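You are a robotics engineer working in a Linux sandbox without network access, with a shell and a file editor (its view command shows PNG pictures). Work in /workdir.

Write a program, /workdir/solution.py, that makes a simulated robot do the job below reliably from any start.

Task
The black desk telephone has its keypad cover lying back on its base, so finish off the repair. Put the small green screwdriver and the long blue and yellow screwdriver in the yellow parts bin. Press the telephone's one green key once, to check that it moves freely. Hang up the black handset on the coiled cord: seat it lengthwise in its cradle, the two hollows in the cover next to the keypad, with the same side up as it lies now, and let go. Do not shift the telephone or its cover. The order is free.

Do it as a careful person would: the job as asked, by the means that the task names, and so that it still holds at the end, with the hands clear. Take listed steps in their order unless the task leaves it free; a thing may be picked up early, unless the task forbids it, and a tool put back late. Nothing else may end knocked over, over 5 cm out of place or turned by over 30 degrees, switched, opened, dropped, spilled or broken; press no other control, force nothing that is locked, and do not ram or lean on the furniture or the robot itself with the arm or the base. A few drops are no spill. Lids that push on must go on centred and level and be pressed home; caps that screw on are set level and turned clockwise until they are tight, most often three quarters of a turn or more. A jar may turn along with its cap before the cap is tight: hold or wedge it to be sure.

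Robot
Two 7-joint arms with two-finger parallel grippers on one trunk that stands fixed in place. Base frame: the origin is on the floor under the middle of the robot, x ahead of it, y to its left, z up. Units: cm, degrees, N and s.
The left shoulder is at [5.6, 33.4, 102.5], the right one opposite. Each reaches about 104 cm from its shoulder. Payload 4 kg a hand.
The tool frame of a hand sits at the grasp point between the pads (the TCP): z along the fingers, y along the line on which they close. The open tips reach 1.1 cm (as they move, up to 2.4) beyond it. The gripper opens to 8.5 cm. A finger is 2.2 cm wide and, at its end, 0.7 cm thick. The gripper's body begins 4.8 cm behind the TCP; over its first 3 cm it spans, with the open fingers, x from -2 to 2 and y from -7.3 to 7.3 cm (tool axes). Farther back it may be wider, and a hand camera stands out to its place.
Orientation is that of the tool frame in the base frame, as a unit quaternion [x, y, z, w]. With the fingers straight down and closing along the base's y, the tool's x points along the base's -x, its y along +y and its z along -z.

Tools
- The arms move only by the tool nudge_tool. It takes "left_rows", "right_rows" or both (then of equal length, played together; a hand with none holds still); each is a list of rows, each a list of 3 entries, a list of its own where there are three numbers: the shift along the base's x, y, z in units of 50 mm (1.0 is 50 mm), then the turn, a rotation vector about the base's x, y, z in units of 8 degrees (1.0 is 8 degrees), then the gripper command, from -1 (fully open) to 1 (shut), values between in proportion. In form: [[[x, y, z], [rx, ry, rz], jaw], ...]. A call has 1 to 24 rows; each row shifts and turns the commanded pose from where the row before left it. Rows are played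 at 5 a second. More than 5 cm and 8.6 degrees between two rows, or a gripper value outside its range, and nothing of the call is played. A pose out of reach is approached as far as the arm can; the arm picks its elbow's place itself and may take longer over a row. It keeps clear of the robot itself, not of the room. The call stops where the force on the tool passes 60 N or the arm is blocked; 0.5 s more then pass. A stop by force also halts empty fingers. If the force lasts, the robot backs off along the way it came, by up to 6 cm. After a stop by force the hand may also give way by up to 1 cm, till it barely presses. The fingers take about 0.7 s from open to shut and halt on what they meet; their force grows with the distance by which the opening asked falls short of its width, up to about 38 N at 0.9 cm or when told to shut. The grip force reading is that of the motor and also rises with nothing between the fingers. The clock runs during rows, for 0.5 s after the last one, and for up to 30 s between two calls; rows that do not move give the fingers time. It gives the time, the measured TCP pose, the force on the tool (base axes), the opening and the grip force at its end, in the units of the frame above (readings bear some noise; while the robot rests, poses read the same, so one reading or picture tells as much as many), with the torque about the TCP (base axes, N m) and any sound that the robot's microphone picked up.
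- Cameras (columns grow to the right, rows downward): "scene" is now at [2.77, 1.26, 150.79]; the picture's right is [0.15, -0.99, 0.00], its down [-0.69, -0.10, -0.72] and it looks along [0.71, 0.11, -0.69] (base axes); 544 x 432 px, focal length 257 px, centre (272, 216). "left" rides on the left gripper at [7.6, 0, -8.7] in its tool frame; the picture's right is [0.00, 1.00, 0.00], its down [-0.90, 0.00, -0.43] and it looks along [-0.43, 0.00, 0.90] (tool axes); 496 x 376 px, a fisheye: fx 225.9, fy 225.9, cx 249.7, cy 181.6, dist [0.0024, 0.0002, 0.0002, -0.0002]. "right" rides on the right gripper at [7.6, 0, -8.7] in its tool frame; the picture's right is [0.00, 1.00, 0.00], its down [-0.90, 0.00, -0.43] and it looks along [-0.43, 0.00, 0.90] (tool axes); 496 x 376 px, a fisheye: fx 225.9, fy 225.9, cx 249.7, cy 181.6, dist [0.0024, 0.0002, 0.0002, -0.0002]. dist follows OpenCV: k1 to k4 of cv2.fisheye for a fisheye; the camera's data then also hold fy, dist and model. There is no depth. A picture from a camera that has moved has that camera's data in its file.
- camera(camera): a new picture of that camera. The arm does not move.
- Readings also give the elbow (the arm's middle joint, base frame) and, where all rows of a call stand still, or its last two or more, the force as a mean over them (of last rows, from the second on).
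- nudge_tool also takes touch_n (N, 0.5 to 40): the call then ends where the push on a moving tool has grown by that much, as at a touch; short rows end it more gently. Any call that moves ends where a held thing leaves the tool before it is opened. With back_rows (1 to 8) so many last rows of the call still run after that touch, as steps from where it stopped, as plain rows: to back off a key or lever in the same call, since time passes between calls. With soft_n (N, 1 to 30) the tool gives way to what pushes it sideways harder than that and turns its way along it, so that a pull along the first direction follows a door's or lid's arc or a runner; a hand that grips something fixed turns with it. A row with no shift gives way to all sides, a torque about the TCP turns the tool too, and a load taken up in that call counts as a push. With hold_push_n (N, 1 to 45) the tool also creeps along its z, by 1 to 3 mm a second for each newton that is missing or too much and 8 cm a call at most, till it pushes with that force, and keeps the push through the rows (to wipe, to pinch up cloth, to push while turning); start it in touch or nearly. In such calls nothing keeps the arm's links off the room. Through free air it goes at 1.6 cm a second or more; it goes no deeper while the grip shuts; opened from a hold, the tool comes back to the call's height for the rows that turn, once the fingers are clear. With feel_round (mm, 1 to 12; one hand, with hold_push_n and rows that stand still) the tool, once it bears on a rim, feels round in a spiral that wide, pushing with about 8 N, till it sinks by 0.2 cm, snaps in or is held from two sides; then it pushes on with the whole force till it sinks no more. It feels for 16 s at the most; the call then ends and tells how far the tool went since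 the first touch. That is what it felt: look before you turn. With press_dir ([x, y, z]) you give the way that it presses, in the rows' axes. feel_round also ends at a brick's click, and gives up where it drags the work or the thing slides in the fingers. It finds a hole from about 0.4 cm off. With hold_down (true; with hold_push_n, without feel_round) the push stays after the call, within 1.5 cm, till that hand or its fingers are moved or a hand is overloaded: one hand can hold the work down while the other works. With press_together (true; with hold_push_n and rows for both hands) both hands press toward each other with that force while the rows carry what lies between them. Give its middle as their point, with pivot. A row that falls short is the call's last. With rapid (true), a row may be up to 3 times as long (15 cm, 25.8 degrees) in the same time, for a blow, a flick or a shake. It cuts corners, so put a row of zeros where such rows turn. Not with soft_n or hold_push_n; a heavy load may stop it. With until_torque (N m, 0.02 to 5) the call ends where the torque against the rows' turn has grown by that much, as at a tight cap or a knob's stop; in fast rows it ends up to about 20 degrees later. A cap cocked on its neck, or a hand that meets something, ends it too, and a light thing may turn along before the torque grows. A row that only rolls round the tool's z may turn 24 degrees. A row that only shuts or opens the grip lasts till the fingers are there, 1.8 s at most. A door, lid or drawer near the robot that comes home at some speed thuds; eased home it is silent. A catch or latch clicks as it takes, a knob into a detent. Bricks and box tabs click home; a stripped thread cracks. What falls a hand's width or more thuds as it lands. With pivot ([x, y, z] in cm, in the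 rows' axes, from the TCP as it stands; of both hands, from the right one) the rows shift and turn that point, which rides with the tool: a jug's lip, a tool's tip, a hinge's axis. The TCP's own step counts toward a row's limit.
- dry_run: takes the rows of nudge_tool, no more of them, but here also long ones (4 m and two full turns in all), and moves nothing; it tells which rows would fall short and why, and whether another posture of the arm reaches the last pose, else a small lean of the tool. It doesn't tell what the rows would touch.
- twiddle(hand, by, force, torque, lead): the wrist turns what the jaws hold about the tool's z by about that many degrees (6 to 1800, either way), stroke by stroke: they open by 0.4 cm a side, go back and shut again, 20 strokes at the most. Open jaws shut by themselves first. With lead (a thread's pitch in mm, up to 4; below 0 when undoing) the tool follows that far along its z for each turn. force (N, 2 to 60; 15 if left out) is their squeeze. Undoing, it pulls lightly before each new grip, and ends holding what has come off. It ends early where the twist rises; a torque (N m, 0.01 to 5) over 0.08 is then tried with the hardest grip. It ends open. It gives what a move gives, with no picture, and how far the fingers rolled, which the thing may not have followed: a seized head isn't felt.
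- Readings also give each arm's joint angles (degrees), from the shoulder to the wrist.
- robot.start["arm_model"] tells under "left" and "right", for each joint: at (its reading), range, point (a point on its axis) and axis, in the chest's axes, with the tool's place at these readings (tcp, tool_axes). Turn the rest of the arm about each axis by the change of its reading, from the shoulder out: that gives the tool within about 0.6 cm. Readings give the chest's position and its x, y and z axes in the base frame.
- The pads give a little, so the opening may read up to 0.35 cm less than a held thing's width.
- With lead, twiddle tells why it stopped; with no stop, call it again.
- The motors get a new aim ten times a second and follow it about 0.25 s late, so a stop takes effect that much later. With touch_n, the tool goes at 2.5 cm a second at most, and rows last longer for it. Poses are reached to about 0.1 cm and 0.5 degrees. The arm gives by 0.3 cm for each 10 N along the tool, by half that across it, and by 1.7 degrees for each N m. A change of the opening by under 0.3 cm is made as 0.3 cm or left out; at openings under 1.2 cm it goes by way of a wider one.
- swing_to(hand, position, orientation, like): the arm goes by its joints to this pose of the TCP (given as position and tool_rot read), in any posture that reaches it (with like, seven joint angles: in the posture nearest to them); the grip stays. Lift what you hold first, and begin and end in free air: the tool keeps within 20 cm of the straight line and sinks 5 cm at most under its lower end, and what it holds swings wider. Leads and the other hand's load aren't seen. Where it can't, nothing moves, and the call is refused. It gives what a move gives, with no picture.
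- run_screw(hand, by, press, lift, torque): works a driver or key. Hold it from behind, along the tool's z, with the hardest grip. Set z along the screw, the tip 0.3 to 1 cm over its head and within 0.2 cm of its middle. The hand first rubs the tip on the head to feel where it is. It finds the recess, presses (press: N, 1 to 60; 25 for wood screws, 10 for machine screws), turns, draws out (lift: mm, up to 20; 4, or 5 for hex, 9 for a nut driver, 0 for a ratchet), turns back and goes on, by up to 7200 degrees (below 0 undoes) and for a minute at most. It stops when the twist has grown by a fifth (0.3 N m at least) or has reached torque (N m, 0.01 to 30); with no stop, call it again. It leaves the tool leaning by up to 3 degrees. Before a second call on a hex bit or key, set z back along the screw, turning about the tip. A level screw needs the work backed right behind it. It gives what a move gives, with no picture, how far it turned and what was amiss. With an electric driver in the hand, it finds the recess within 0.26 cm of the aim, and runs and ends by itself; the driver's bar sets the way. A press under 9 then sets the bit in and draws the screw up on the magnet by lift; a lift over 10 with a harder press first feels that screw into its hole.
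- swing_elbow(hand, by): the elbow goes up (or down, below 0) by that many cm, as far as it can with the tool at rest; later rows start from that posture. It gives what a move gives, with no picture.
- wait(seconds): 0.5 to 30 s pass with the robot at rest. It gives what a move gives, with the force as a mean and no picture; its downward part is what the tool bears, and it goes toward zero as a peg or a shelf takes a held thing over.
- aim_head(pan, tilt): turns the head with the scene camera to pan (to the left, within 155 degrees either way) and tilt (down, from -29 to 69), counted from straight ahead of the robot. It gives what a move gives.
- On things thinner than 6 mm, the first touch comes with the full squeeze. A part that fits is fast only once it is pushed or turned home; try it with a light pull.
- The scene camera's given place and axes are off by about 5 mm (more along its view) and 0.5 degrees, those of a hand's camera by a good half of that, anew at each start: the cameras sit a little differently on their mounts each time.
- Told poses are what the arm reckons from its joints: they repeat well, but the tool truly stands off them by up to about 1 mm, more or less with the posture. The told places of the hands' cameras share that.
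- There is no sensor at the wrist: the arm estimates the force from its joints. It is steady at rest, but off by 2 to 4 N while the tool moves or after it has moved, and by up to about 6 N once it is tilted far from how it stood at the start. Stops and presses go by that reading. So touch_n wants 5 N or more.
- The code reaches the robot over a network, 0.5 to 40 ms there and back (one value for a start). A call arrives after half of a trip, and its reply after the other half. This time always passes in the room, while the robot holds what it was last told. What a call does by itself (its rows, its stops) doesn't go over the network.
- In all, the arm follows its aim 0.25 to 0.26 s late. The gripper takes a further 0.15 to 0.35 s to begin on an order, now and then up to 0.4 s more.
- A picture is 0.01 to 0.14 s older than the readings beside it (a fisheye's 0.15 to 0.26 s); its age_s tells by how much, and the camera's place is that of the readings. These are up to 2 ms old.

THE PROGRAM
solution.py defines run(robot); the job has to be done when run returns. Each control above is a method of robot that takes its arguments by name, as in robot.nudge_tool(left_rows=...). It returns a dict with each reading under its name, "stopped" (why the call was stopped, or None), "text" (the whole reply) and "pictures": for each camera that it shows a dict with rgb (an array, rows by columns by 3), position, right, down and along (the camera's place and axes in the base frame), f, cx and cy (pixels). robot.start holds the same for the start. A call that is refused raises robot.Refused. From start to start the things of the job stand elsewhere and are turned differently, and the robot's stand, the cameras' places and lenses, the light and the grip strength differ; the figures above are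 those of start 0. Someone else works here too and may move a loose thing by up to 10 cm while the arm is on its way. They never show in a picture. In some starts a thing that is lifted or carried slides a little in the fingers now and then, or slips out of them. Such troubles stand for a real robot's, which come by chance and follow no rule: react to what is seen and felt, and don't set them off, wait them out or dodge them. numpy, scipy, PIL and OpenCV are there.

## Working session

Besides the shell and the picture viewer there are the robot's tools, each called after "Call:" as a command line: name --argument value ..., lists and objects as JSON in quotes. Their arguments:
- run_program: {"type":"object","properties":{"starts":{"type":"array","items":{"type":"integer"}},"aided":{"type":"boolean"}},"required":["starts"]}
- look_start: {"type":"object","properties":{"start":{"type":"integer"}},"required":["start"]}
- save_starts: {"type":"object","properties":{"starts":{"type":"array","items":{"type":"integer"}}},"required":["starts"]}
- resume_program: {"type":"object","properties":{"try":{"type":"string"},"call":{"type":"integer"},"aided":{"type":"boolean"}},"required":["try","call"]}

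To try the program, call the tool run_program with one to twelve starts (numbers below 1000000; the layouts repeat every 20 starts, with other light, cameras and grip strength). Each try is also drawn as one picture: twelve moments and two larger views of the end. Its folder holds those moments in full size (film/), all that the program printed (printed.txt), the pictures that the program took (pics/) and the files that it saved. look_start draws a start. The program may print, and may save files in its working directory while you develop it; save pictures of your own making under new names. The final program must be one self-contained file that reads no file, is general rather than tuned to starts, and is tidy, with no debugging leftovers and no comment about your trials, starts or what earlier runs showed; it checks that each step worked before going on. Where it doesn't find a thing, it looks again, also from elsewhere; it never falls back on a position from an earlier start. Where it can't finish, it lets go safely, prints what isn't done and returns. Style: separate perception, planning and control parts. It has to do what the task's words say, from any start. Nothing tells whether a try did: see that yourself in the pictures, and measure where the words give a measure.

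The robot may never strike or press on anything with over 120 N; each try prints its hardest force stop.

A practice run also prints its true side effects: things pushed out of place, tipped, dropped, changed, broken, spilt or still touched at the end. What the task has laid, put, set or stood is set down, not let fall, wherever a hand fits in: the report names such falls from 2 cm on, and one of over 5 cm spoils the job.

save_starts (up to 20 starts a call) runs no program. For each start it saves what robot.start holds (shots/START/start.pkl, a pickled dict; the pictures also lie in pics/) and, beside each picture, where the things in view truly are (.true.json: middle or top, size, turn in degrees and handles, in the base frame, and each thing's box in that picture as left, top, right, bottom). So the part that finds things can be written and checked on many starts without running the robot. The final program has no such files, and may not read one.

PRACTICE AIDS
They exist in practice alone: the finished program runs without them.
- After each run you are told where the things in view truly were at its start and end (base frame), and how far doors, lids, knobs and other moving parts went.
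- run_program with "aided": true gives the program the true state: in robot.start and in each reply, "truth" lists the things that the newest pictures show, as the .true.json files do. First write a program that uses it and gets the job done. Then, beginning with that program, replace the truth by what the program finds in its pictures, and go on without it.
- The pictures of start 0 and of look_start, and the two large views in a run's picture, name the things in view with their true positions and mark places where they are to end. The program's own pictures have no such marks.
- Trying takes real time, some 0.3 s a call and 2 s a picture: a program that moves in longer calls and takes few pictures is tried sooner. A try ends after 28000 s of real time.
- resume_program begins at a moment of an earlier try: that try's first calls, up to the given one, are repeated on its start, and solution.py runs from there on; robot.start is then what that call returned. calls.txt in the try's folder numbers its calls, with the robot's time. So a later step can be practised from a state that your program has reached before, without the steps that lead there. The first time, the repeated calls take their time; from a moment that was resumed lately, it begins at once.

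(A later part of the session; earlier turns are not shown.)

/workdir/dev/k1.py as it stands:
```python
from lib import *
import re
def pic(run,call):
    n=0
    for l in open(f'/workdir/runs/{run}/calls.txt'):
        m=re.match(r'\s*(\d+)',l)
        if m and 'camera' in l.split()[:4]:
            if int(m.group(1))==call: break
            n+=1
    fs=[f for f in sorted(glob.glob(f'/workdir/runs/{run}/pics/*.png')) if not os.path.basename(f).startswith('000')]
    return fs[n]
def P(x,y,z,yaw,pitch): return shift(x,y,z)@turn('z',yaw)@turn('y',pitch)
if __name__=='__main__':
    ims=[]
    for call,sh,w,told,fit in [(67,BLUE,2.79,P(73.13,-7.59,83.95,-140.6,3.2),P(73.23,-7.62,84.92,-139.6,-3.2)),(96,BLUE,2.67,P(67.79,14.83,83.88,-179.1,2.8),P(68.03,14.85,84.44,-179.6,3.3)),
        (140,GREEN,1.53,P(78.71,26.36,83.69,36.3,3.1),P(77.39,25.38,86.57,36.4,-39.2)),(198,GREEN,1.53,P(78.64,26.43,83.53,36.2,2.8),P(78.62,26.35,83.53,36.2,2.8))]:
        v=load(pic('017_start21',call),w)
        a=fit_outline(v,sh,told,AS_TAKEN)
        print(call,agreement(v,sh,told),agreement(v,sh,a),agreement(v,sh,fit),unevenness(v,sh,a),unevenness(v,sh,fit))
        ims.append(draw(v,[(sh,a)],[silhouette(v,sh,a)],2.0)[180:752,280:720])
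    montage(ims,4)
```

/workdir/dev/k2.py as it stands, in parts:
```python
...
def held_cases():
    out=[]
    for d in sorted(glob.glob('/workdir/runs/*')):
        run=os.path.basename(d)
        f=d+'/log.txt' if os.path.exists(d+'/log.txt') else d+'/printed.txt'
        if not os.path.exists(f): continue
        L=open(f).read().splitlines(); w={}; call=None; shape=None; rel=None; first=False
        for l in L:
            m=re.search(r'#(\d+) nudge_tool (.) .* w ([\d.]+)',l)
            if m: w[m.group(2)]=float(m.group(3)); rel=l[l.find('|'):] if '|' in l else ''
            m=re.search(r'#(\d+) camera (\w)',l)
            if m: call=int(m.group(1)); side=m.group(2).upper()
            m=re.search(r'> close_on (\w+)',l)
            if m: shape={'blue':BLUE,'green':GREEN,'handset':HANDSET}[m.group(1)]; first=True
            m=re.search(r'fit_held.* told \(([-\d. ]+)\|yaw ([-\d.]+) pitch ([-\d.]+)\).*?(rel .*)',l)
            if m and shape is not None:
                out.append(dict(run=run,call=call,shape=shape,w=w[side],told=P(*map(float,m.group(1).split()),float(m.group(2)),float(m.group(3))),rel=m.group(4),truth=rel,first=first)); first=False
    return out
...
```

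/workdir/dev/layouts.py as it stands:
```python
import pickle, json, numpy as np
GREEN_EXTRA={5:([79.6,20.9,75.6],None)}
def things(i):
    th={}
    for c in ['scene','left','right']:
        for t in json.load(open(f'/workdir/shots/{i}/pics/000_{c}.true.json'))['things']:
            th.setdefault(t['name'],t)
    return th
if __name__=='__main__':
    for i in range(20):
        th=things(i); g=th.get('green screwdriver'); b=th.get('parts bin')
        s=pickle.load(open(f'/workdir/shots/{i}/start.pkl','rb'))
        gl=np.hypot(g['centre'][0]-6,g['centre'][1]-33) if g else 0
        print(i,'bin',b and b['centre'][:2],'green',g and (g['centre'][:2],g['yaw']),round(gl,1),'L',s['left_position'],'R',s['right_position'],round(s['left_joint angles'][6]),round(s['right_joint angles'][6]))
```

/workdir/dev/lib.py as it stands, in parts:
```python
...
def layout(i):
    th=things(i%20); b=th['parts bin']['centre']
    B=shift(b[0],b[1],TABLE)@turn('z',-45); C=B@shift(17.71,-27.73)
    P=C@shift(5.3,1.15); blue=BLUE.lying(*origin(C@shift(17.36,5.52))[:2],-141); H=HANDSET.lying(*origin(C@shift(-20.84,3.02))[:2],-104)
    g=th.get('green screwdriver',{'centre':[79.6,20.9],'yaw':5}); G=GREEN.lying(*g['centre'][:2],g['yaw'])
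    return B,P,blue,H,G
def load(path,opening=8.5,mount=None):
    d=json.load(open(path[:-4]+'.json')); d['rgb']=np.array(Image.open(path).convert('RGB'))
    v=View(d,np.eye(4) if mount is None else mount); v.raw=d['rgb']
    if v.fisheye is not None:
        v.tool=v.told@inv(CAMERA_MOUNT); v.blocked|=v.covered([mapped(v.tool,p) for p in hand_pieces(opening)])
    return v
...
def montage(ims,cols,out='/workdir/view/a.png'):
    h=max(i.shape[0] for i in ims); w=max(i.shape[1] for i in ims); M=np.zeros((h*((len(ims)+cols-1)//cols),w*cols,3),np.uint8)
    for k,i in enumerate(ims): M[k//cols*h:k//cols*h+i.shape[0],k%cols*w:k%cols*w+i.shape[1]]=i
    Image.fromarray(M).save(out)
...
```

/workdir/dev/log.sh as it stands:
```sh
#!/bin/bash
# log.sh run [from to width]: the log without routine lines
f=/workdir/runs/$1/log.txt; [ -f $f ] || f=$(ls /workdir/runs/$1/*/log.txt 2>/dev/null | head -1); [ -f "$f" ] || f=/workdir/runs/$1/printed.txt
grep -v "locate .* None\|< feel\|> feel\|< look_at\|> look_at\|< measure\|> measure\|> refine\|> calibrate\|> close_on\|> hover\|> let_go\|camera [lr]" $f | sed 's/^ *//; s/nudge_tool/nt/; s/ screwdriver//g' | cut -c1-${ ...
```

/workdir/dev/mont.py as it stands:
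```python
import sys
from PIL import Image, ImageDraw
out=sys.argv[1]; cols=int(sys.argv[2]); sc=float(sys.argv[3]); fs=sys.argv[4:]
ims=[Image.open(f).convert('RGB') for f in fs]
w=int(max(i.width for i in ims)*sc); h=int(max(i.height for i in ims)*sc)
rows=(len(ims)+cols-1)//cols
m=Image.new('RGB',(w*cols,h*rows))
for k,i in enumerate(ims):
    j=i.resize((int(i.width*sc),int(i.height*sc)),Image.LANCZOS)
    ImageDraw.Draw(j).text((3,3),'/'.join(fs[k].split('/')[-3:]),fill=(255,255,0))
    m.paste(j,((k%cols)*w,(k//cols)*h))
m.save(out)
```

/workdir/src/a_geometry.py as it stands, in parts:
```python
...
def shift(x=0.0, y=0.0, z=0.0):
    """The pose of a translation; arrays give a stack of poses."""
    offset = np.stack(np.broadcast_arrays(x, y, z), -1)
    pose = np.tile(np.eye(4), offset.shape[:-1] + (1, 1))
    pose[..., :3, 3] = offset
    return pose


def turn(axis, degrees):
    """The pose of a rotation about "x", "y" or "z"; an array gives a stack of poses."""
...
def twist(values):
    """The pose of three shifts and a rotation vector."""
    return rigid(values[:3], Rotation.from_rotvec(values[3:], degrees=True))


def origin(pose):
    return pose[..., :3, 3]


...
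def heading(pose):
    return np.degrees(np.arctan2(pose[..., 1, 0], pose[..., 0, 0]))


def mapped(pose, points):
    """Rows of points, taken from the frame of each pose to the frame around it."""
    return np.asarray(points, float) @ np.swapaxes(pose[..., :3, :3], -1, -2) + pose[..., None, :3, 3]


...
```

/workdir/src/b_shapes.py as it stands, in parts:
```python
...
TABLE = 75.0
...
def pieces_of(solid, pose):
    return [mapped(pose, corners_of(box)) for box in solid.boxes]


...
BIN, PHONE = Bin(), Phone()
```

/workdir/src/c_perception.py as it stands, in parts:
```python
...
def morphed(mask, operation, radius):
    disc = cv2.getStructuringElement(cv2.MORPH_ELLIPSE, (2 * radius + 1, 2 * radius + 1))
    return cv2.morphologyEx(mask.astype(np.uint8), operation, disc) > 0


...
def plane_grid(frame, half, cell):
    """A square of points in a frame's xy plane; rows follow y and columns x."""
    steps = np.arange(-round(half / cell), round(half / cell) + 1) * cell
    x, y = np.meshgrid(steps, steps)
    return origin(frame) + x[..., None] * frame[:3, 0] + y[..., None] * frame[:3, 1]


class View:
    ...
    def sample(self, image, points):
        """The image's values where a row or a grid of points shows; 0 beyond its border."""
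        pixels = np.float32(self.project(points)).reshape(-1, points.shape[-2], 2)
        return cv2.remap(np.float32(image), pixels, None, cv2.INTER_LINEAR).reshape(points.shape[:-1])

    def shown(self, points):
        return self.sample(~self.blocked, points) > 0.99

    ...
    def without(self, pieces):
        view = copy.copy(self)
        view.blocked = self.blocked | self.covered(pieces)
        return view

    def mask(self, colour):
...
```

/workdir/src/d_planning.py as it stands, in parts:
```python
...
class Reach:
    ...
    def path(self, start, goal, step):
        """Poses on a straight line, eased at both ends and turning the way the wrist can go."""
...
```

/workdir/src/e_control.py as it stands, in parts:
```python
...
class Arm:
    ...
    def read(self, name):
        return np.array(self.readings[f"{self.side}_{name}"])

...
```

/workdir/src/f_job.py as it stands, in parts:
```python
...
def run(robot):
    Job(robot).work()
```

View /workdir/runs/019_start30/film.png

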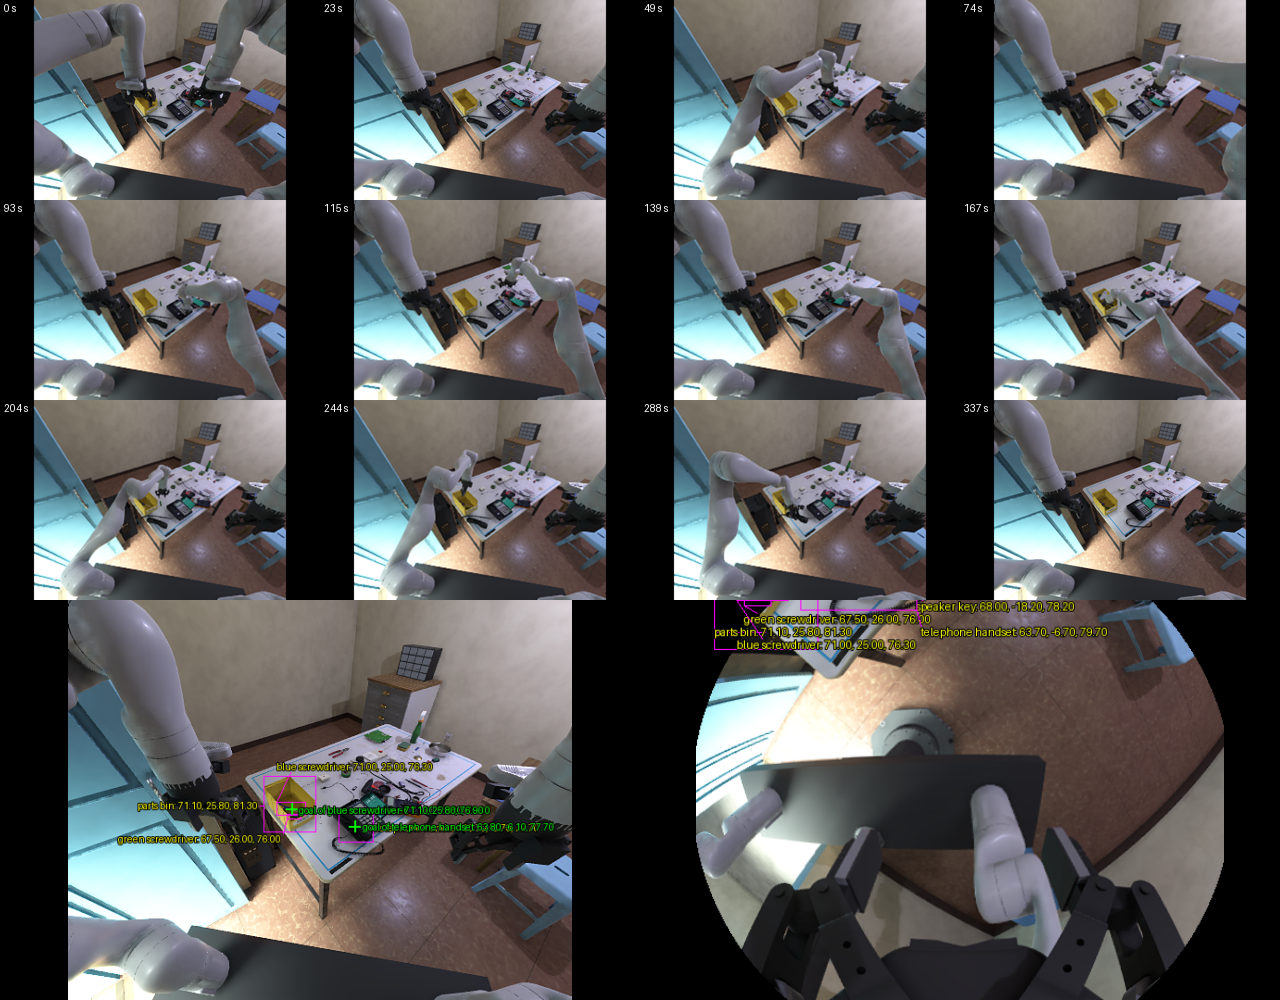

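```bash
cd /workdir && ls runs/019_start30; dev/log.sh 019_start30 1 200 175 | grep -v "locate\|swing_elbow\|phone (" | sed -n '20,130p'
```

```text
calls.txt
film
film.png
log.txt
pics
printed.txt
solution.py
#31 nt R t=90 rows 3 at [68.47, -18.41, 81.26] F [2.3, 0.3, 1.8] w 0.00 j3 3
#32 nt R t=91 rows 3 at [68.46, -18.4, 81.18] F [2.3, 0.3, 2.0] w 0.00 j3 3
#33 nt R t=92 rows 3 at [68.44, -18.4, 81.01] F [2.6, 0.7, 1.9] w 0.00 j3 3
#34 nt R t=93 rows 3 at [68.46, -18.39, 80.9] F [3.0, 0.8, 2.3] w 0.00 j3 3 heard: click
#35 nt R t=94 rows 3 at [68.45, -18.38, 80.86] F [2.5, 0.5, 3.2] w 0.00 j3 3
< press True
#36 nt R t=98 rows 14 at [68.46, -18.41, 96.79] F [2.7, 0.7, -2.9] w 0.00 j3 -1
#37 nt R t=100 rows 3 at [68.49, -18.36, 96.71] F [1.7, 1.0, -1.9] w 8.53 j3 0
> stow blue
> check_bin
#38 swing_to R t=108 at [65.82, 21.92, 99.09] F [-1.0, 1.1, -1.3] w 8.53 j3 1
in bin []
> pick_up blue function
> find blue
#41 swing_to R t=110 at [67.74, 7.19, 95.62] F [-1.0, 1.2, -1.0] w 8.53 j3 -0
#44 swing_to R t=115 at [81.96, -11.75, 95.46] F [-0.7, 1.7, -1.4] w 8.53 j3 1
#47 swing_to R t=124 at [82.04, -13.71, 96.72] F [0.5, 0.9, -1.5] w 8.53 j3 -2
< refine Grasp('right', -3.6, 180, 36) open 3.1 cost 3.69 tool (82.10 -13.72 78.03|yaw 29.3 pitch -34.8)
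#50 nt R t=129 rows 3 at [82.06, -13.69, 96.73] F [0.6, 0.8, -1.5] w 3.13 j3 -2
#51 nt R t=131 rows 6 at [82.16, -13.73, 86.05] F [-0.6, -1.2, 0.7] w 3.13 j3 -6 | blue  [-7.6, 2.0, 6.8] span 4.0
< refine Grasp('right', -3.6, 180, 36) open 3.1 cost 3.77 tool (82.09 -13.64 78.03|yaw 29.1 pitch -34.8)
#54 nt R t=134 rows 1 at [82.13, -13.58, 86.04] F [0.0, -1.1, 0.5] w 3.13 j3 -6 | blue  [-7.6, 2.1, 6.8] span 4.0
< hover_over Grasp('right', -3.6, 180, 36) open 3.1 cost 3.77 tool (82.09 -13.64 78.03|yaw 29.1 pitch -34.8)
#55 nt R t=139 rows 21 at [82.19, -13.59, 78.18] F [-0.3, 0.4, 3.3] w 3.13 j3 -7 | blue  [-3.2, 0.2, 0.6] span 4.0
#58 nt R t=142 rows 3 at [82.13, -13.61, 78.04] F [-1.0, -0.7, 1.2] w 1.80 j3 -7 | blue  [-3.1, 0.1, 0.5] span 4.0
< close_on True
#59 nt R t=144 rows 7 at [82.11, -13.58, 86.05] F [-0.9, -0.5, -1.7] w 1.80 j3 -5 | blue  [-3.2, 0.1, 0.7] span 5.4
fit_held [0.2s] told (80.14 -14.57 83.90|yaw -140.5 pitch 2.9) fitted (80.19 -14.43 83.90|yaw -141.6 pitch 2.9) rel (-0.12 -0.07 -0.00|yaw -1.1 pitch -0.0) fit 0.99
> lower_into_bin 3.50
into_bin Placement(1.10 tool (71.14 27.29 78.57|yaw 86.1 pitch -34.4) thing (71.16 25.19 76.45|yaw -104.2 pitch 3.0))
> carry (71.14 27.29 92.37|yaw 86.1 pitch -34.4)
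#62 nt R t=147 rows 5 at [82.1, -13.62, 92.39] F [-0.5, -1.4, -0.9] w 1.80 j3 -4 | blue  [-3.2, 0.1, 0.7] span 5.3
#63 nt R t=151 rows 18 at [73.17, 20.24, 92.91] F [-1.1, -1.0, -1.3] w 1.80 j3 -1 | blue  [-3.2, 0.0, 0.6] span 7.1
#64 nt R t=153 rows 5 at [71.19, 27.28, 93.1] F [-1.8, 0.7, -1.5] w 1.80 j3 2 | blue  [-3.2, -0.0, 0.7] span 6.7
#65 nt R t=154 rows 1 at [71.19, 27.29, 92.42] F [-1.6, -1.8, 0.8] w 1.80 j3 3 | blue  [-3.2, 0.1, 0.7] span 6.1
fit_held [0.1s] told (71.19 25.17 90.34|yaw -104.3 pitch 2.8) fitted (71.18 25.20 90.34|yaw -103.9 pitch 2.6) rel (-0.03 -0.02 0.00|yaw 0.5 pitch -0.0) fit 0.99
into_bin Placement(1.19 tool (71.13 27.29 78.55|yaw 85.5 pitch -34.7) thing (71.12 25.23 76.41|yaw -104.2 pitch 3.0))
> carry (71.13 27.29 92.35|yaw 85.5 pitch -34.7)
#68 nt R t=156 rows 1 at [71.22, 27.23, 92.93] F [-1.2, 1.1, -0.8] w 1.80 j3 2 | blue  [-3.2, 0.1, 0.7] span 6.7
#69 nt R t=158 rows 1 at [71.19, 27.26, 92.93] F [-0.5, 0.9, -1.0] w 1.80 j3 2 | blue  [-3.1, 0.1, 0.7] span 6.9
#70 nt R t=159 rows 1 at [71.2, 27.25, 92.33] F [-1.8, -0.4, -0.6] w 1.80 j3 3 | blue  [-3.2, 0.1, 0.7] span 6.2
#71 nt R t=162 rows 16 at [71.2, 27.25, 86.55] F [-0.2, 0.3, -0.5] w 1.80 j3 3 | blue  [-3.1, 0.1, 0.6] span 6.1
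#72 nt R t=167 rows 21 at [71.16, 27.27, 78.54] F [-1.7, -0.9, 0.8] w 1.80 j3 1 | blue  [-3.1, 0.2, 0.6] span 5.2
#73 nt R t=169 rows 3 at [71.16, 27.27, 78.56] F [-2.1, -0.1, 1.3] w 3.89 j3 1 | blue  [-3.2, -0.2, 0.6] span 5.2
#74 nt R t=173 rows 16 at [71.2, 27.28, 96.83] F [0.1, -0.2, -1.6] w 3.89 j3 4
#75 nt R t=174 rows 1 at [71.22, 27.27, 97.01] F [-0.1, -1.6, -1.3] w 3.89 j3 2
#76 nt R t=176 rows 3 at [71.21, 27.29, 96.96] F [-0.9, -1.5, -1.8] w 8.53 j3 2
< lower_into_bin True
> check_bin
#77 swing_to R t=179 at [67.09, 22.5, 99.58] F [-0.2, 0.0, -1.1] w 8.53 j3 1
in bin ['blue']
> stow green
> check_bin
in bin ['blue']
> pick_up green function
> find green
#82 swing_to R t=186 at [73.85, 9.3, 95.41] F [-1.0, 1.1, 0.6] w 8.53 j3 2
#85 swing_to R t=194 at [25.99, -25.99, 117.97] F [3.1, 0.1, -0.5] w 8.53 j3 0
#86 swing_to L t=198 at [77.01, 9.71, 95.63] F [-2.9, -0.3, -0.1] w 8.53 j3 2
< refine Grasp('left', -1.2, 0, 12) open 4.8 cost 1.84 tool (76.99 9.73 77.60|yaw 15.4 pitch -12.0)
#89 nt L t=203 rows 3 at [76.97, 9.72, 95.58] F [-2.9, -0.5, -0.5] w 4.82 j3 2
#90 nt L t=204 rows 6 at [76.93, 9.71, 85.5] F [-1.3, -1.7, -0.1] w 4.82 j3 2 | green [-0.3, -1.1, 10.1] span 2.1
< refine Grasp('left', -1.2, 0, 12) open 4.8 cost 1.88 tool (77.03 9.81 77.60|yaw 15.9 pitch -12.0)
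#93 nt L t=208 rows 1 at [77.06, 9.85, 85.57] F [-1.2, -1.6, -0.3] w 4.82 j3 2 | green [-0.5, -1.0, 10.1] span 2.1
< hover_over Grasp('left', -1.2, 0, 12) open 4.8 cost 1.88 tool (77.03 9.81 77.60|yaw 15.9 pitch -12.0)
#94 nt L t=213 rows 22 at [77.06, 9.8, 77.31] F [-1.9, -2.6, 0.4] w 4.82 j3 3 | green [1.3, -1.1, 2.0] span 2.1
#97 nt L t=215 rows 1 at [77.04, 9.81, 77.36] F [-1.8, -2.8, -0.7] w 4.82 j3 3 | green [1.3, -1.1, 2.1] span 2.1
#98 nt L t=217 rows 3 at [77.05, 9.77, 77.47] F [-1.7, -3.5, 0.8] w 3.64 j3 3 | green [1.3, -0.9, 2.2] span 2.1
#99 nt L t=218 rows 1 at [77.01, 9.82, 77.52] F [-1.7, -2.9, -0.8] w 3.64 j3 3 | green [1.3, -0.8, 2.3] span 2.1
#100 nt L t=219 rows 3 at [77.02, 9.78, 77.6] F [-1.3, -3.9, 0.5] w 1.51 j3 3 | green [1.4, 0.1, 2.2] span 2.1
< close_on True
#101 nt L t=221 rows 7 at [76.98, 9.78, 85.52] F [-1.7, -1.9, -1.9] w 1.51 j3 3 | green [1.3, 0.1, 2.2] span 2.1
fit_held [0.2s] told (78.52 10.21 83.51|yaw 15.7 pitch 2.9) fitted (78.59 10.17 83.51|yaw 15.4 pitch 2.9) rel (0.06 -0.06 0.00|yaw -0.2 pitch -0.0) fit 0.99
> lower_into_bin 3.50
into_bin Placement(0.38 tool (67.36 24.35 78.19|yaw 82.2 pitch -12.0) thing (67.45 26.02 76.22|yaw 83.3 pitch 3.0))
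> carry (67.36 24.35 91.99|yaw 82.2 pitch -12.0)
#104 nt L t=224 rows 4 at [76.99, 9.83, 91.19] F [-1.4, -1.4, -3.0] w 1.51 j3 3 | green [1.4, 0.1, 2.3] span 1.8
#105 nt L t=228 rows 17 at [67.35, 24.37, 91.95] F [-2.9, -1.5, -1.4] w 1.51 j3 14 | green [1.3, 0.0, 2.3] span 2.2
fit_held [0.2s] told (67.44 26.00 89.97|yaw 83.3 pitch 3.0) fitted (67.42 26.00 89.97|yaw 83.2 pitch 3.0) rel (-0.00 0.02 0.00|yaw -0.1 pitch -0.0) fit 0.99
into_bin Placement(0.46 tool (67.51 24.24 78.19|yaw 82.5 pitch -12.0) thing (67.58 25.90 76.22|yaw 83.5 pitch 3.0))
> carry (67.51 24.24 91.99|yaw 82.5 pitch -12.0)
#108 nt L t=230 rows 1 at [67.51, 24.24, 91.92] F [-2.9, -1.4, -1.3] w 1.51 j3 14 | green [1.3, 0.1, 2.2] span 2.2
#109 nt L t=234 rows 16 at [67.51, 24.18, 86.1] F [-2.0, -0.9, -1.1] w 1.51 j3 14 | green [1.3, -0.0, 2.2] span 2.3 | blue  [-0.8, 4.3, 9.5] span 5.2
#110 nt L t=239 rows 21 at [67.53, 24.22, 78.15] F [-0.9, -0.7, -0.8] w 1.51 j3 14 | green [1.3, 0.0, 2.3] span 2.2 | blue  [0.8, 3.5, 1.8] span 5.2
#111 nt L t=240 rows 3 at [67.53, 24.21, 78.15] F [-0.9, -0.7, -0.6] w 3.20 j3 14 | green [1.3, -0.0, 2.5] span 2.1 | blue  [0.8, 3.5, 1.8] span 5.2
#112 nt L t=244 rows 16 at [67.5, 24.21, 95.69] F [-1.7, -1.1, -0.9] w 3.20 j3 15
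#113 nt L t=246 rows 3 at [67.52, 24.23, 95.74] F [-1.7, -1.1, -0.8] w 8.53 j3 15
< lower_into_bin True
> check_bin
#114 swing_to L t=251 at [68.17, 26.32, 99.85] F [-1.1, -2.4, -0.6] w 8.53 j3 -0
in bin ['green', 'blue']
> hang_up
> pick_up handset function
> find handset
#117 swing_to L t=256 at [50.2, 11.47, 95.44] F [-0.9, -1.6, -0.6] w 8.53 j3 -2
#120 swing_to L t=268 at [51.43, 10.76, 95.43] F [1.0, -1.7, -1.9] w 8.53 j3 -3
< refine Grasp('left', 0.0, 0, 18) open 7.0 cost 0.14 tool (51.40 10.85 78.68|yaw -104.5 pitch -18.0)
#123 nt L t=272 rows 3 at [51.42, 10.76, 95.44] F [1.0, -1.6, -2.0] w 7.06 j3 -3
#124 nt L t=274 rows 5 at [51.29, 10.86, 86.6] F [0.3, -2.3, -0.3] w 7.06 j3 -3
< refine Grasp('left', 0.0, 0, 18) open 7.0 cost 0.14 tool (51.41 10.83 78.68|yaw -104.4 pitch -18.0)
< hover_over Grasp('left', 0.0, 0, 18) open 7.0 cost 0.14 tool (51.41 10.83 78.68|yaw -104.4 pitch -18.0)
#127 nt L t=282 rows 23 at [51.35, 10.61, 78.14] F [2.0, -1.8, 0.2] w 7.06 j3 -6
#130 nt L t=284 rows 1 at [51.38, 10.7, 78.68] F [1.4, -1.6, 0.0] w 7.06 j3 -6
#131 nt L t=286 rows 3 at [51.39, 10.7, 78.68] F [1.6, -1.6, 0.0] w 4.46 j3 -6 | telep [-0.4, 0.1, 1.6] span 4.0
< close_on True
#132 nt L t=288 rows 7 at [51.36, 10.77, 86.68] F [1.7, -1.6, -1.7] w 4.46 j3 -4 | telep [-0.3, 0.0, 1.7] span 4.0
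fit_held [0.6s] told (51.29 10.57 85.97|yaw -104.6 pitch -0.1) fitted (51.29 10.52 85.97|yaw -104.6 pitch -0.1) rel (0.05 0.00 0.00|yaw -0.0 pitch 0.0) fit 0.93
> carry (55.78 1.02 89.44|yaw 45.1 pitch -23.0)
#135 nt L t=294 rows 18 at [53.53, 5.82, 88.05] F [-1.9, -1.7, -2.0] w 4.46 j3 28 | telep [-0.4, 0.0, 1.6] span 8.2
#137 nt L t=299 rows 18 at [55.78, 0.98, 89.36] F [-2.8, -1.1, -2.4] w 4.46 j3 49 | telep [-0.5, -0.0, 1.6] span 5.7
fit_held [0.4s] told (56.02 1.18 88.74|yaw 44.9 pitch -5.1) fitted (56.00 1.12 88.73|yaw 45.3 pitch -5.1) rel (-0.05 -0.03 0.00|yaw 0.4 pitch -0.0) fit 0.97
```

```bash
cd /workdir && ls runs/019_start30/pics | grep png | tr '\n' ' '; python dev/mont.py view/a.png 4 0.9 $(ls runs/019_start30/pics/*.png | grep -v 000_ | sed -n '2p;6p;8p;11p;12p;13p;14p;15p;19p;26p;28p;29p;30p;31p;32p;33p')
```

```text
000_left.png 000_right.png 000_scene.png 007_scene.png 011_left.png 015_left.png 019_left.png 024_right.png 028_right.png 032_right.png 037_right.png 053_right.png 056_right.png 060_right.png 064_right.png 069_right.png 074_right.png 078_right.png 086_right.png 100_right.png 102_right.png 105_right.png 110_left.png 115_left.png 119_left.png 127_left.png 132_left.png 142_left.png 146_left.png 149_left.png 154_left.png 157_left.png 163_left.png 169_left.png 190_left.png 
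```

View /workdir/view/a.png

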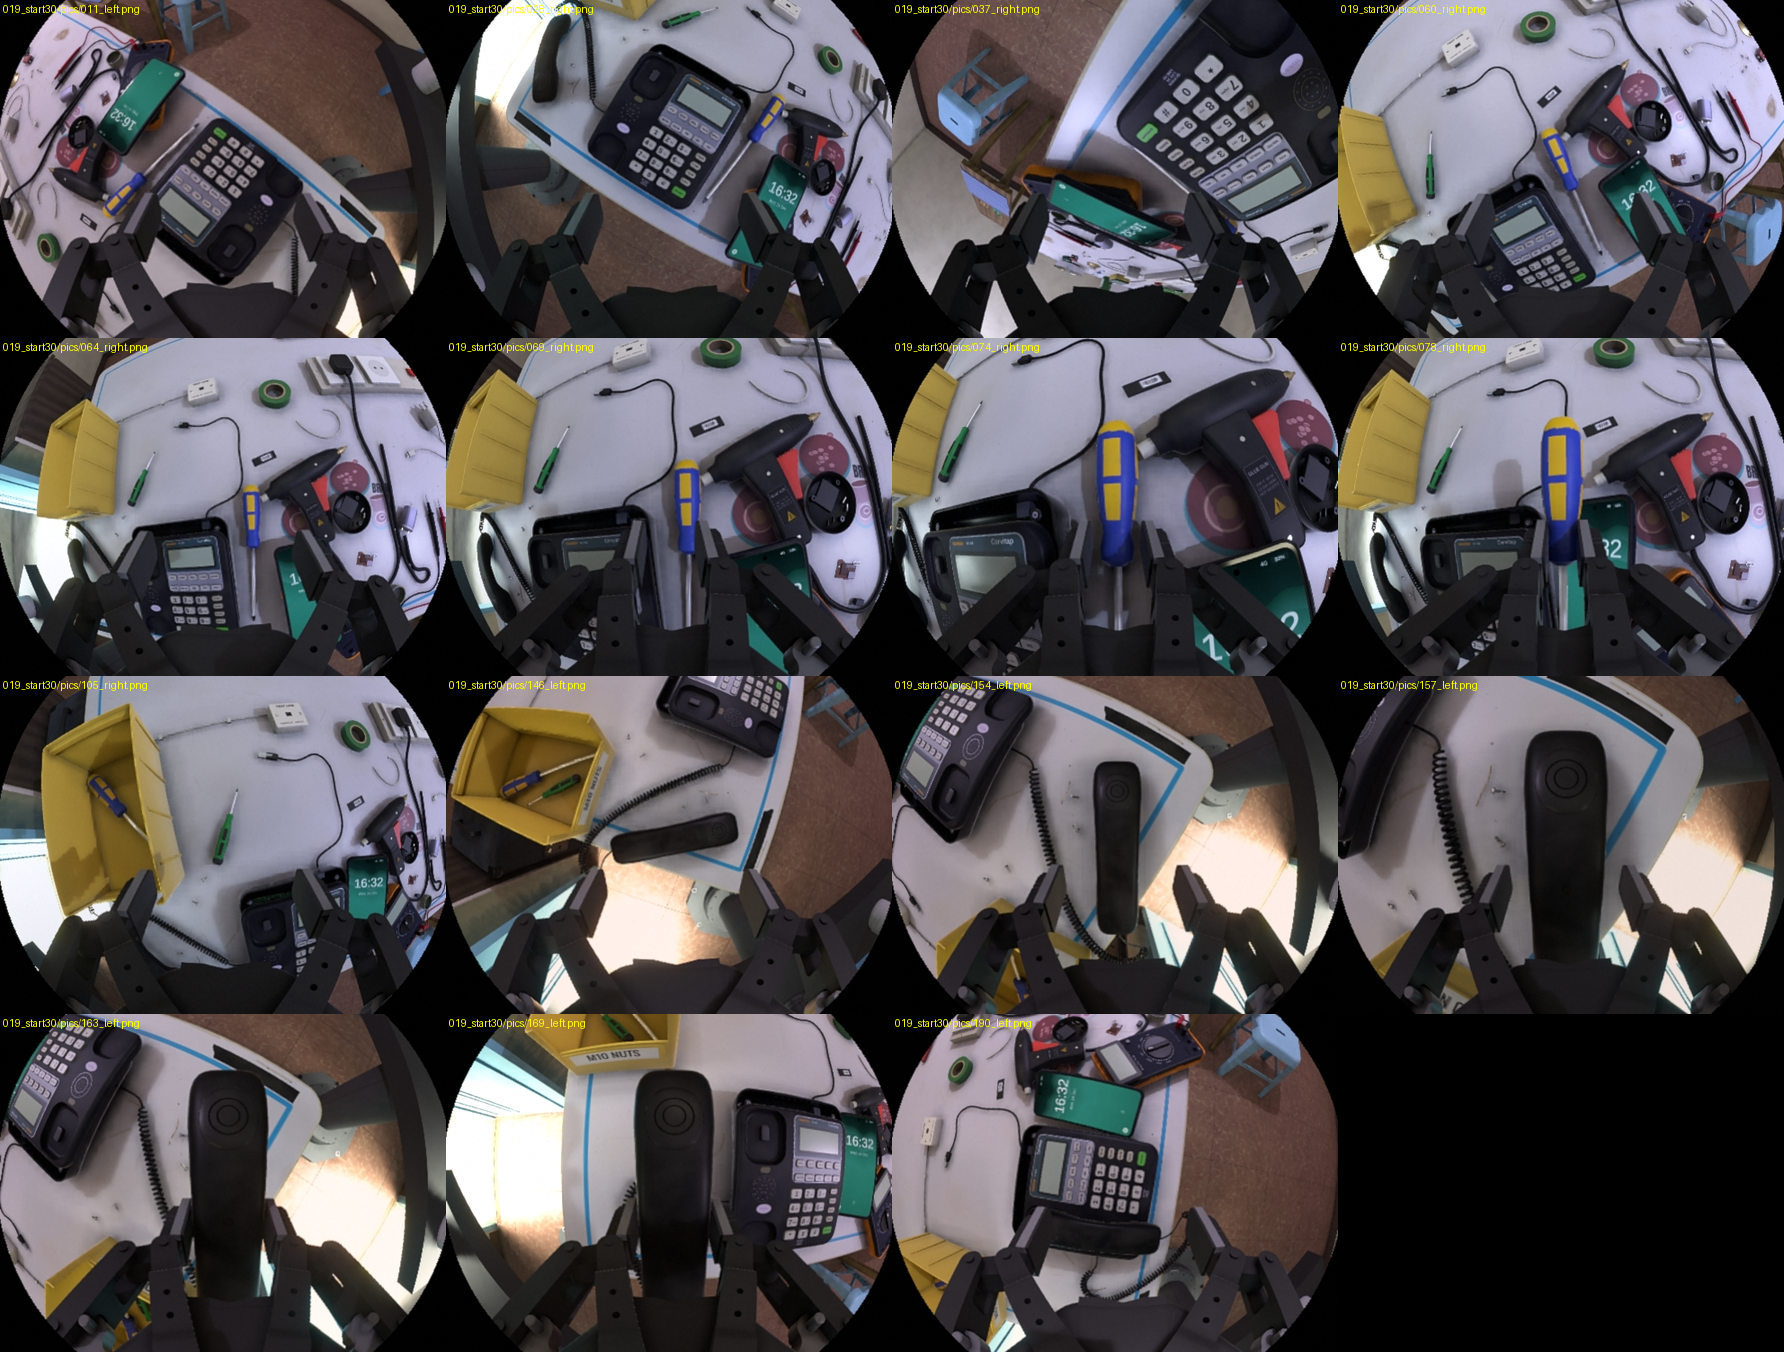

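```bash
cd /workdir && cat shots/*/pics/*.true.json | python -c "
import sys,re,collections
print(collections.Counter(re.findall(r'\"name\": \"([^\"]+)\"',sys.stdin.read())))"; python - <<'E'
from PIL import Image
import numpy as np
fs=['runs/019_start30/pics/'+f for f in ('011_left.png','015_left.png','019_left.png','024_right.png','028_right.png','032_right.png','056_right.png','060_right.png','064_right.png')]
import subprocess; subprocess.run(['python','dev/mont.py','view/a.png','3','1.25']+fs)
E
```

```text
Counter({'parts bin': 60, 'blue screwdriver': 60, 'telephone handset': 60, 'handset cradle': 60, 'green screwdriver': 57, 'strip of black tape': 57, 'coiled cord': 42, 'telephone cover': 33, 'telephone base': 27, 'star key': 18, 'smartphone': 18, 'zero key': 15, 'seven key': 12, 'four key': 9, 'five key': 9, 'eight key': 9, 'hash key': 9, 'one key': 6, 'six key': 6, 'speaker key': 6, 'hook switch': 6, 'blue door': 3, 'nine key': 3})
```

View /workdir/view/a.png

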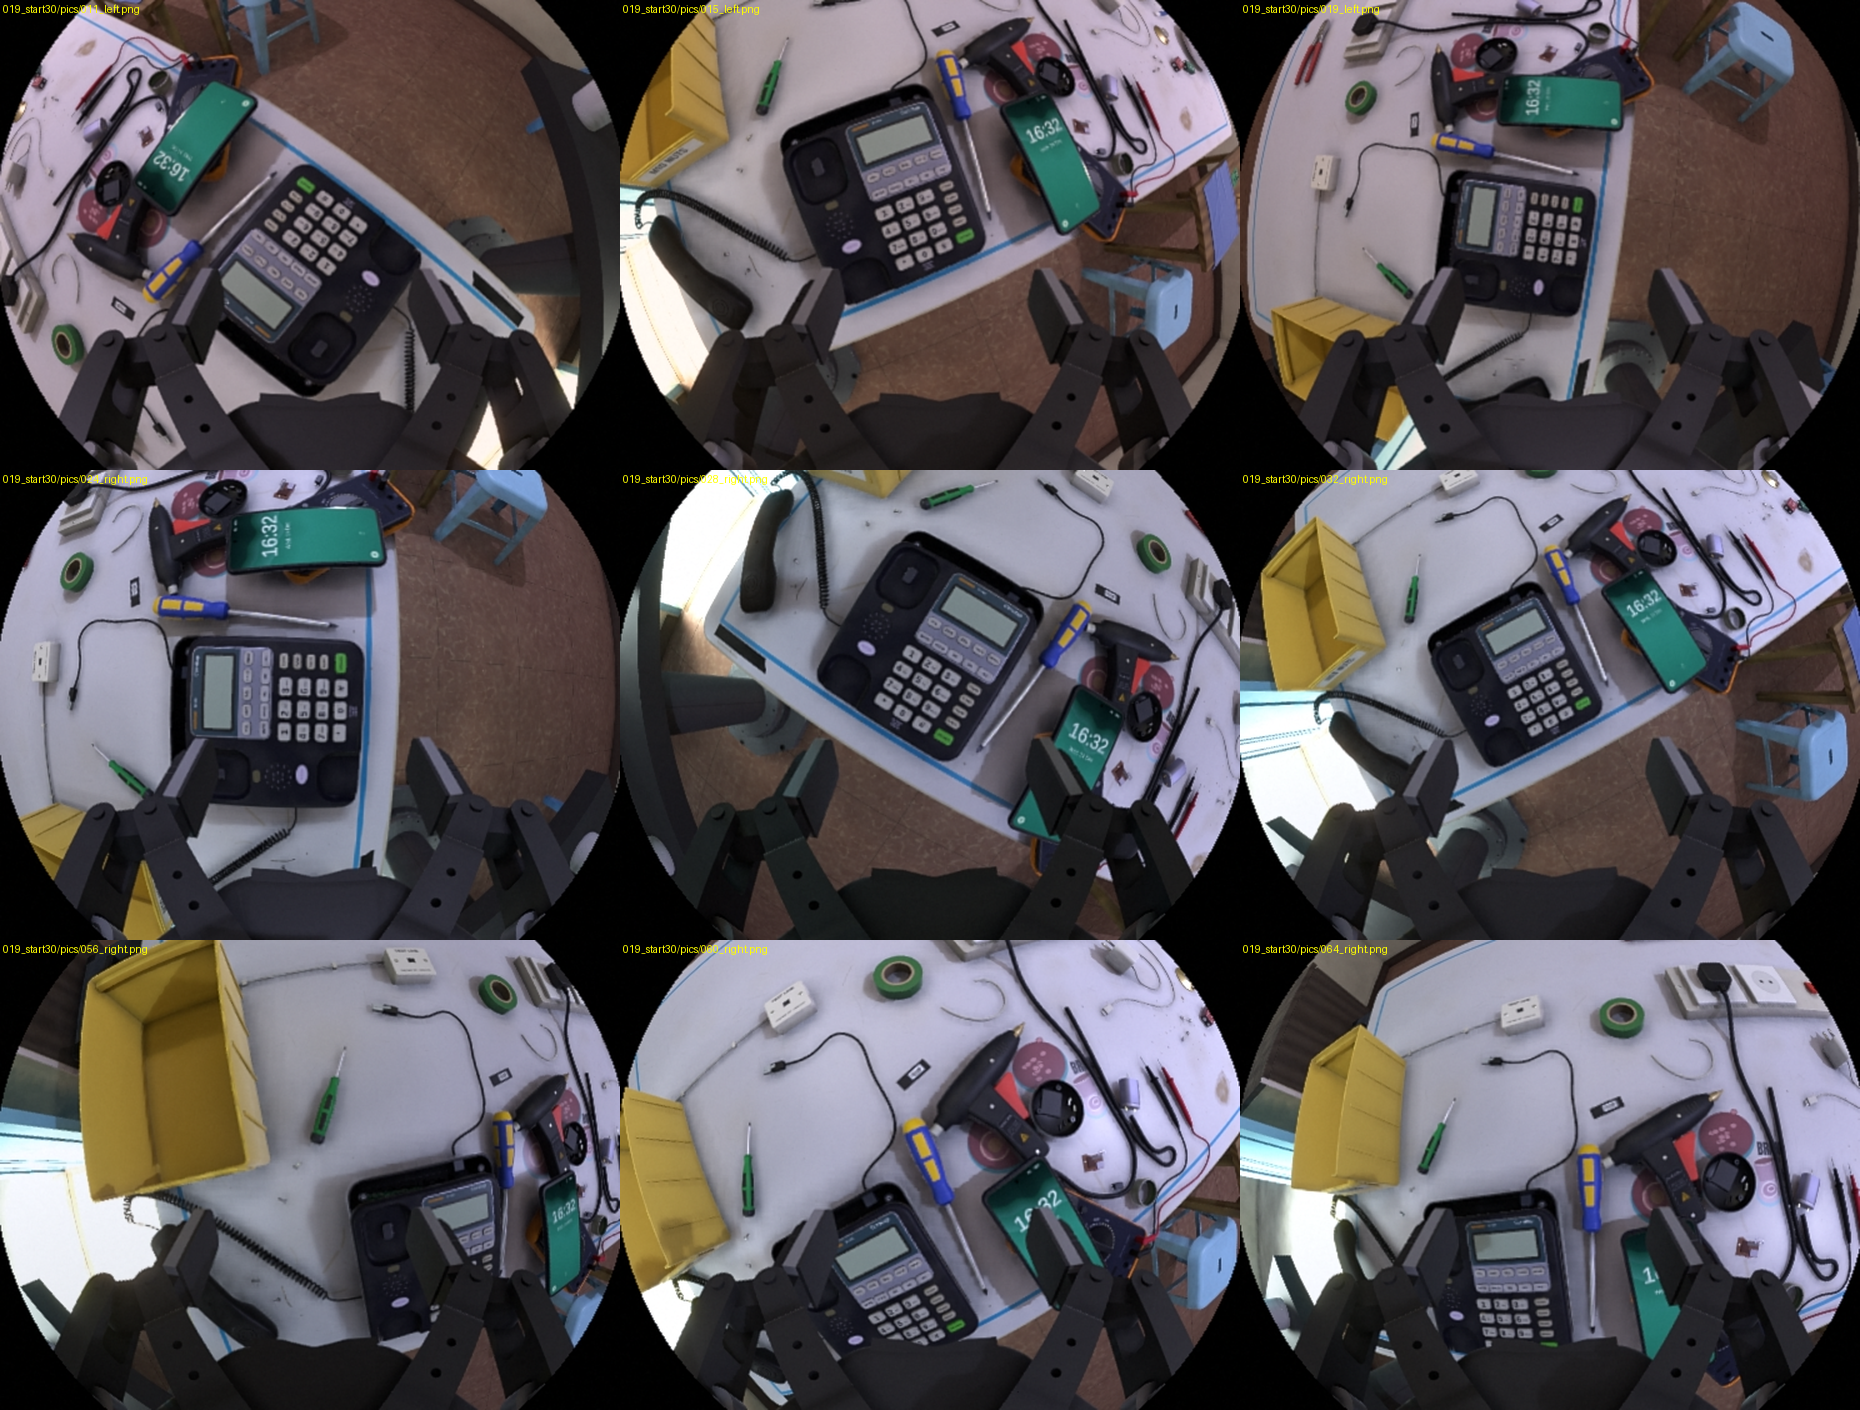

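```bash
cd /workdir/dev && cat > k3.py <<'E'
from lib import *
for i in range(20):
    for f in glob.glob(f'/workdir/shots/{i}/pics/*scene.true.json'):
        d=json.load(open(f)); d=d if isinstance(d,list) else d.get('things',d)
        for t in d:
            if t['name']=='smartphone':
                b=layout(i)[2]; fr=shift(*origin(b)[:2],TABLE)@turn('z',heading(b))
                print(i,t,mapped(inv(fr),[t['centre']]))
                break
E
python k3.py | head -3 | cut -c1-500
```

```text
1 {'name': 'smartphone', 'centre': [73.7, -18.0, 79.5], 'size': [7.9, 1.1, 17.0], 'yaw': -40.0, 'tilt': 90, 'foot_top_z': [78.9, 80.0], 'box': [358, 192, 397, 224]} [[6.07 8.46 4.5 ]]
2 {'name': 'smartphone', 'centre': [66.7, -25.1, 79.5], 'size': [7.9, 1.1, 17.0], 'yaw': -40.0, 'tilt': 90, 'foot_top_z': [78.9, 80.0], 'box': [307, 116, 354, 149]} [[5.99 8.52 4.5 ]]
4 {'name': 'smartphone', 'centre': [77.3, -14.5, 79.5], 'size': [7.9, 1.1, 17.0], 'yaw': -40.0, 'tilt': 90, 'foot_top_z': [78.9, 80.0], 'box': [310, 183, 353, 211]} [[5.99 8.52 4.5 ]]
```

```bash
cd /workdir/dev && cat > k4.py <<'E'
from k1 import *
import ast
def views_of(run,upto='close_on'):
    d='/workdir/runs/'+run; f=d+'/log.txt' if os.path.exists(d+'/log.txt') else d+'/printed.txt'
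    L=open(f).read().splitlines(); w={'L':8.5,'R':8.5}; out=[]; mounts={}
    for l in L:
        if '> '+upto in l: break
        m=re.search(r'#(\d+) nudge_tool (.) .* w ([\d.]+)',l)
        if m: w[m.group(2)]=float(m.group(3))
        m=re.search(r'#(\d+) camera (left|right)',l)
        if m: out.append((int(m.group(1)),m.group(2),w[m.group(2)[0].upper()]))
        if 'keys' in l and '{' in l: mounts=ast.literal_eval(l[l.index('{'):])
    return [load(pic(run,c),o,twist(np.array(mounts[s]))) for c,s,o in out]
def phone_slab(i):
    b=layout(i)[2]; fr=shift(*origin(b)[:2],TABLE)@turn('z',heading(b))
    return fr, fr@shift(6.0,8.5,4.45)@turn('z',11)
if __name__=='__main__':
  ims=[]
  for run in sys.argv[1:]:
    i=int(run.split('start')[1]); vs=views_of(run); fr,slab=phone_slab(i); B,Pn,bl,H,G=layout(i)
    cell=0.25; levels=np.arange(0.5,5.6,0.5)
    grid=np.stack([plane_grid(fr@shift(-2,3,h),16,cell) for h in levels])
    lo=np.full(grid.shape,9.0); hi=np.zeros(grid.shape); bare=np.zeros(grid.shape[:-1],int); n=bare*0
    for v in vs:
        v=v.without(pieces_of(BIN,B)); g=grid.reshape(-1,grid.shape[-2],3)
        ok=v.shown(g).reshape(bare.shape)
        col=np.stack([v.sample(np.sqrt(v.rgb[...,k].clip(0,1)),g) for k in range(3)],-1).reshape(grid.shape)
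        white=morphed(v.mask('white'),cv2.MORPH_OPEN,2)
        bare+=ok&(v.sample(white,g).reshape(bare.shape)>0.99); n+=ok
        lo[ok]=np.minimum(lo,col)[ok]; hi[ok]=np.maximum(hi,col)[ok]
    for occ in (bare==0,(bare==0)&((hi-lo).max(-1)<0.3),(bare==0)&((hi-lo).max(-1)<0.4)):
        top=(occ*levels[:,None,None]).max(0)
        im=cv2.applyColorMap(np.uint8(top/5.5*255),cv2.COLORMAP_JET)[...,::-1]; im=cv2.resize(im,None,fx=3,fy=3,interpolation=cv2.INTER_NEAREST).copy()
        pts=mapped(inv(fr@shift(-18,-13))@slab,[(-8.5,-3.95,0),(8.5,-3.95,0),(8.5,3.95,0),(-8.5,3.95,0)])[:,:2]/cell*3
        cv2.polylines(im,[np.int32(pts)],True,(255,255,255),1); ims.append(im[::-1])
    v=vs[-3]; g=plane_grid(fr@shift(-2,3,1.0),16,cell/3); ims.append(np.uint8(np.stack([v.sample(v.raw[...,k],g) for k in range(3)],-1))[::-1])
    print(run,len(vs))
  montage(ims,4)
E
python k4.py 019_start30 019_start24 017_start21
```

```text
019_start30 12
019_start24 12
017_start21 14
```

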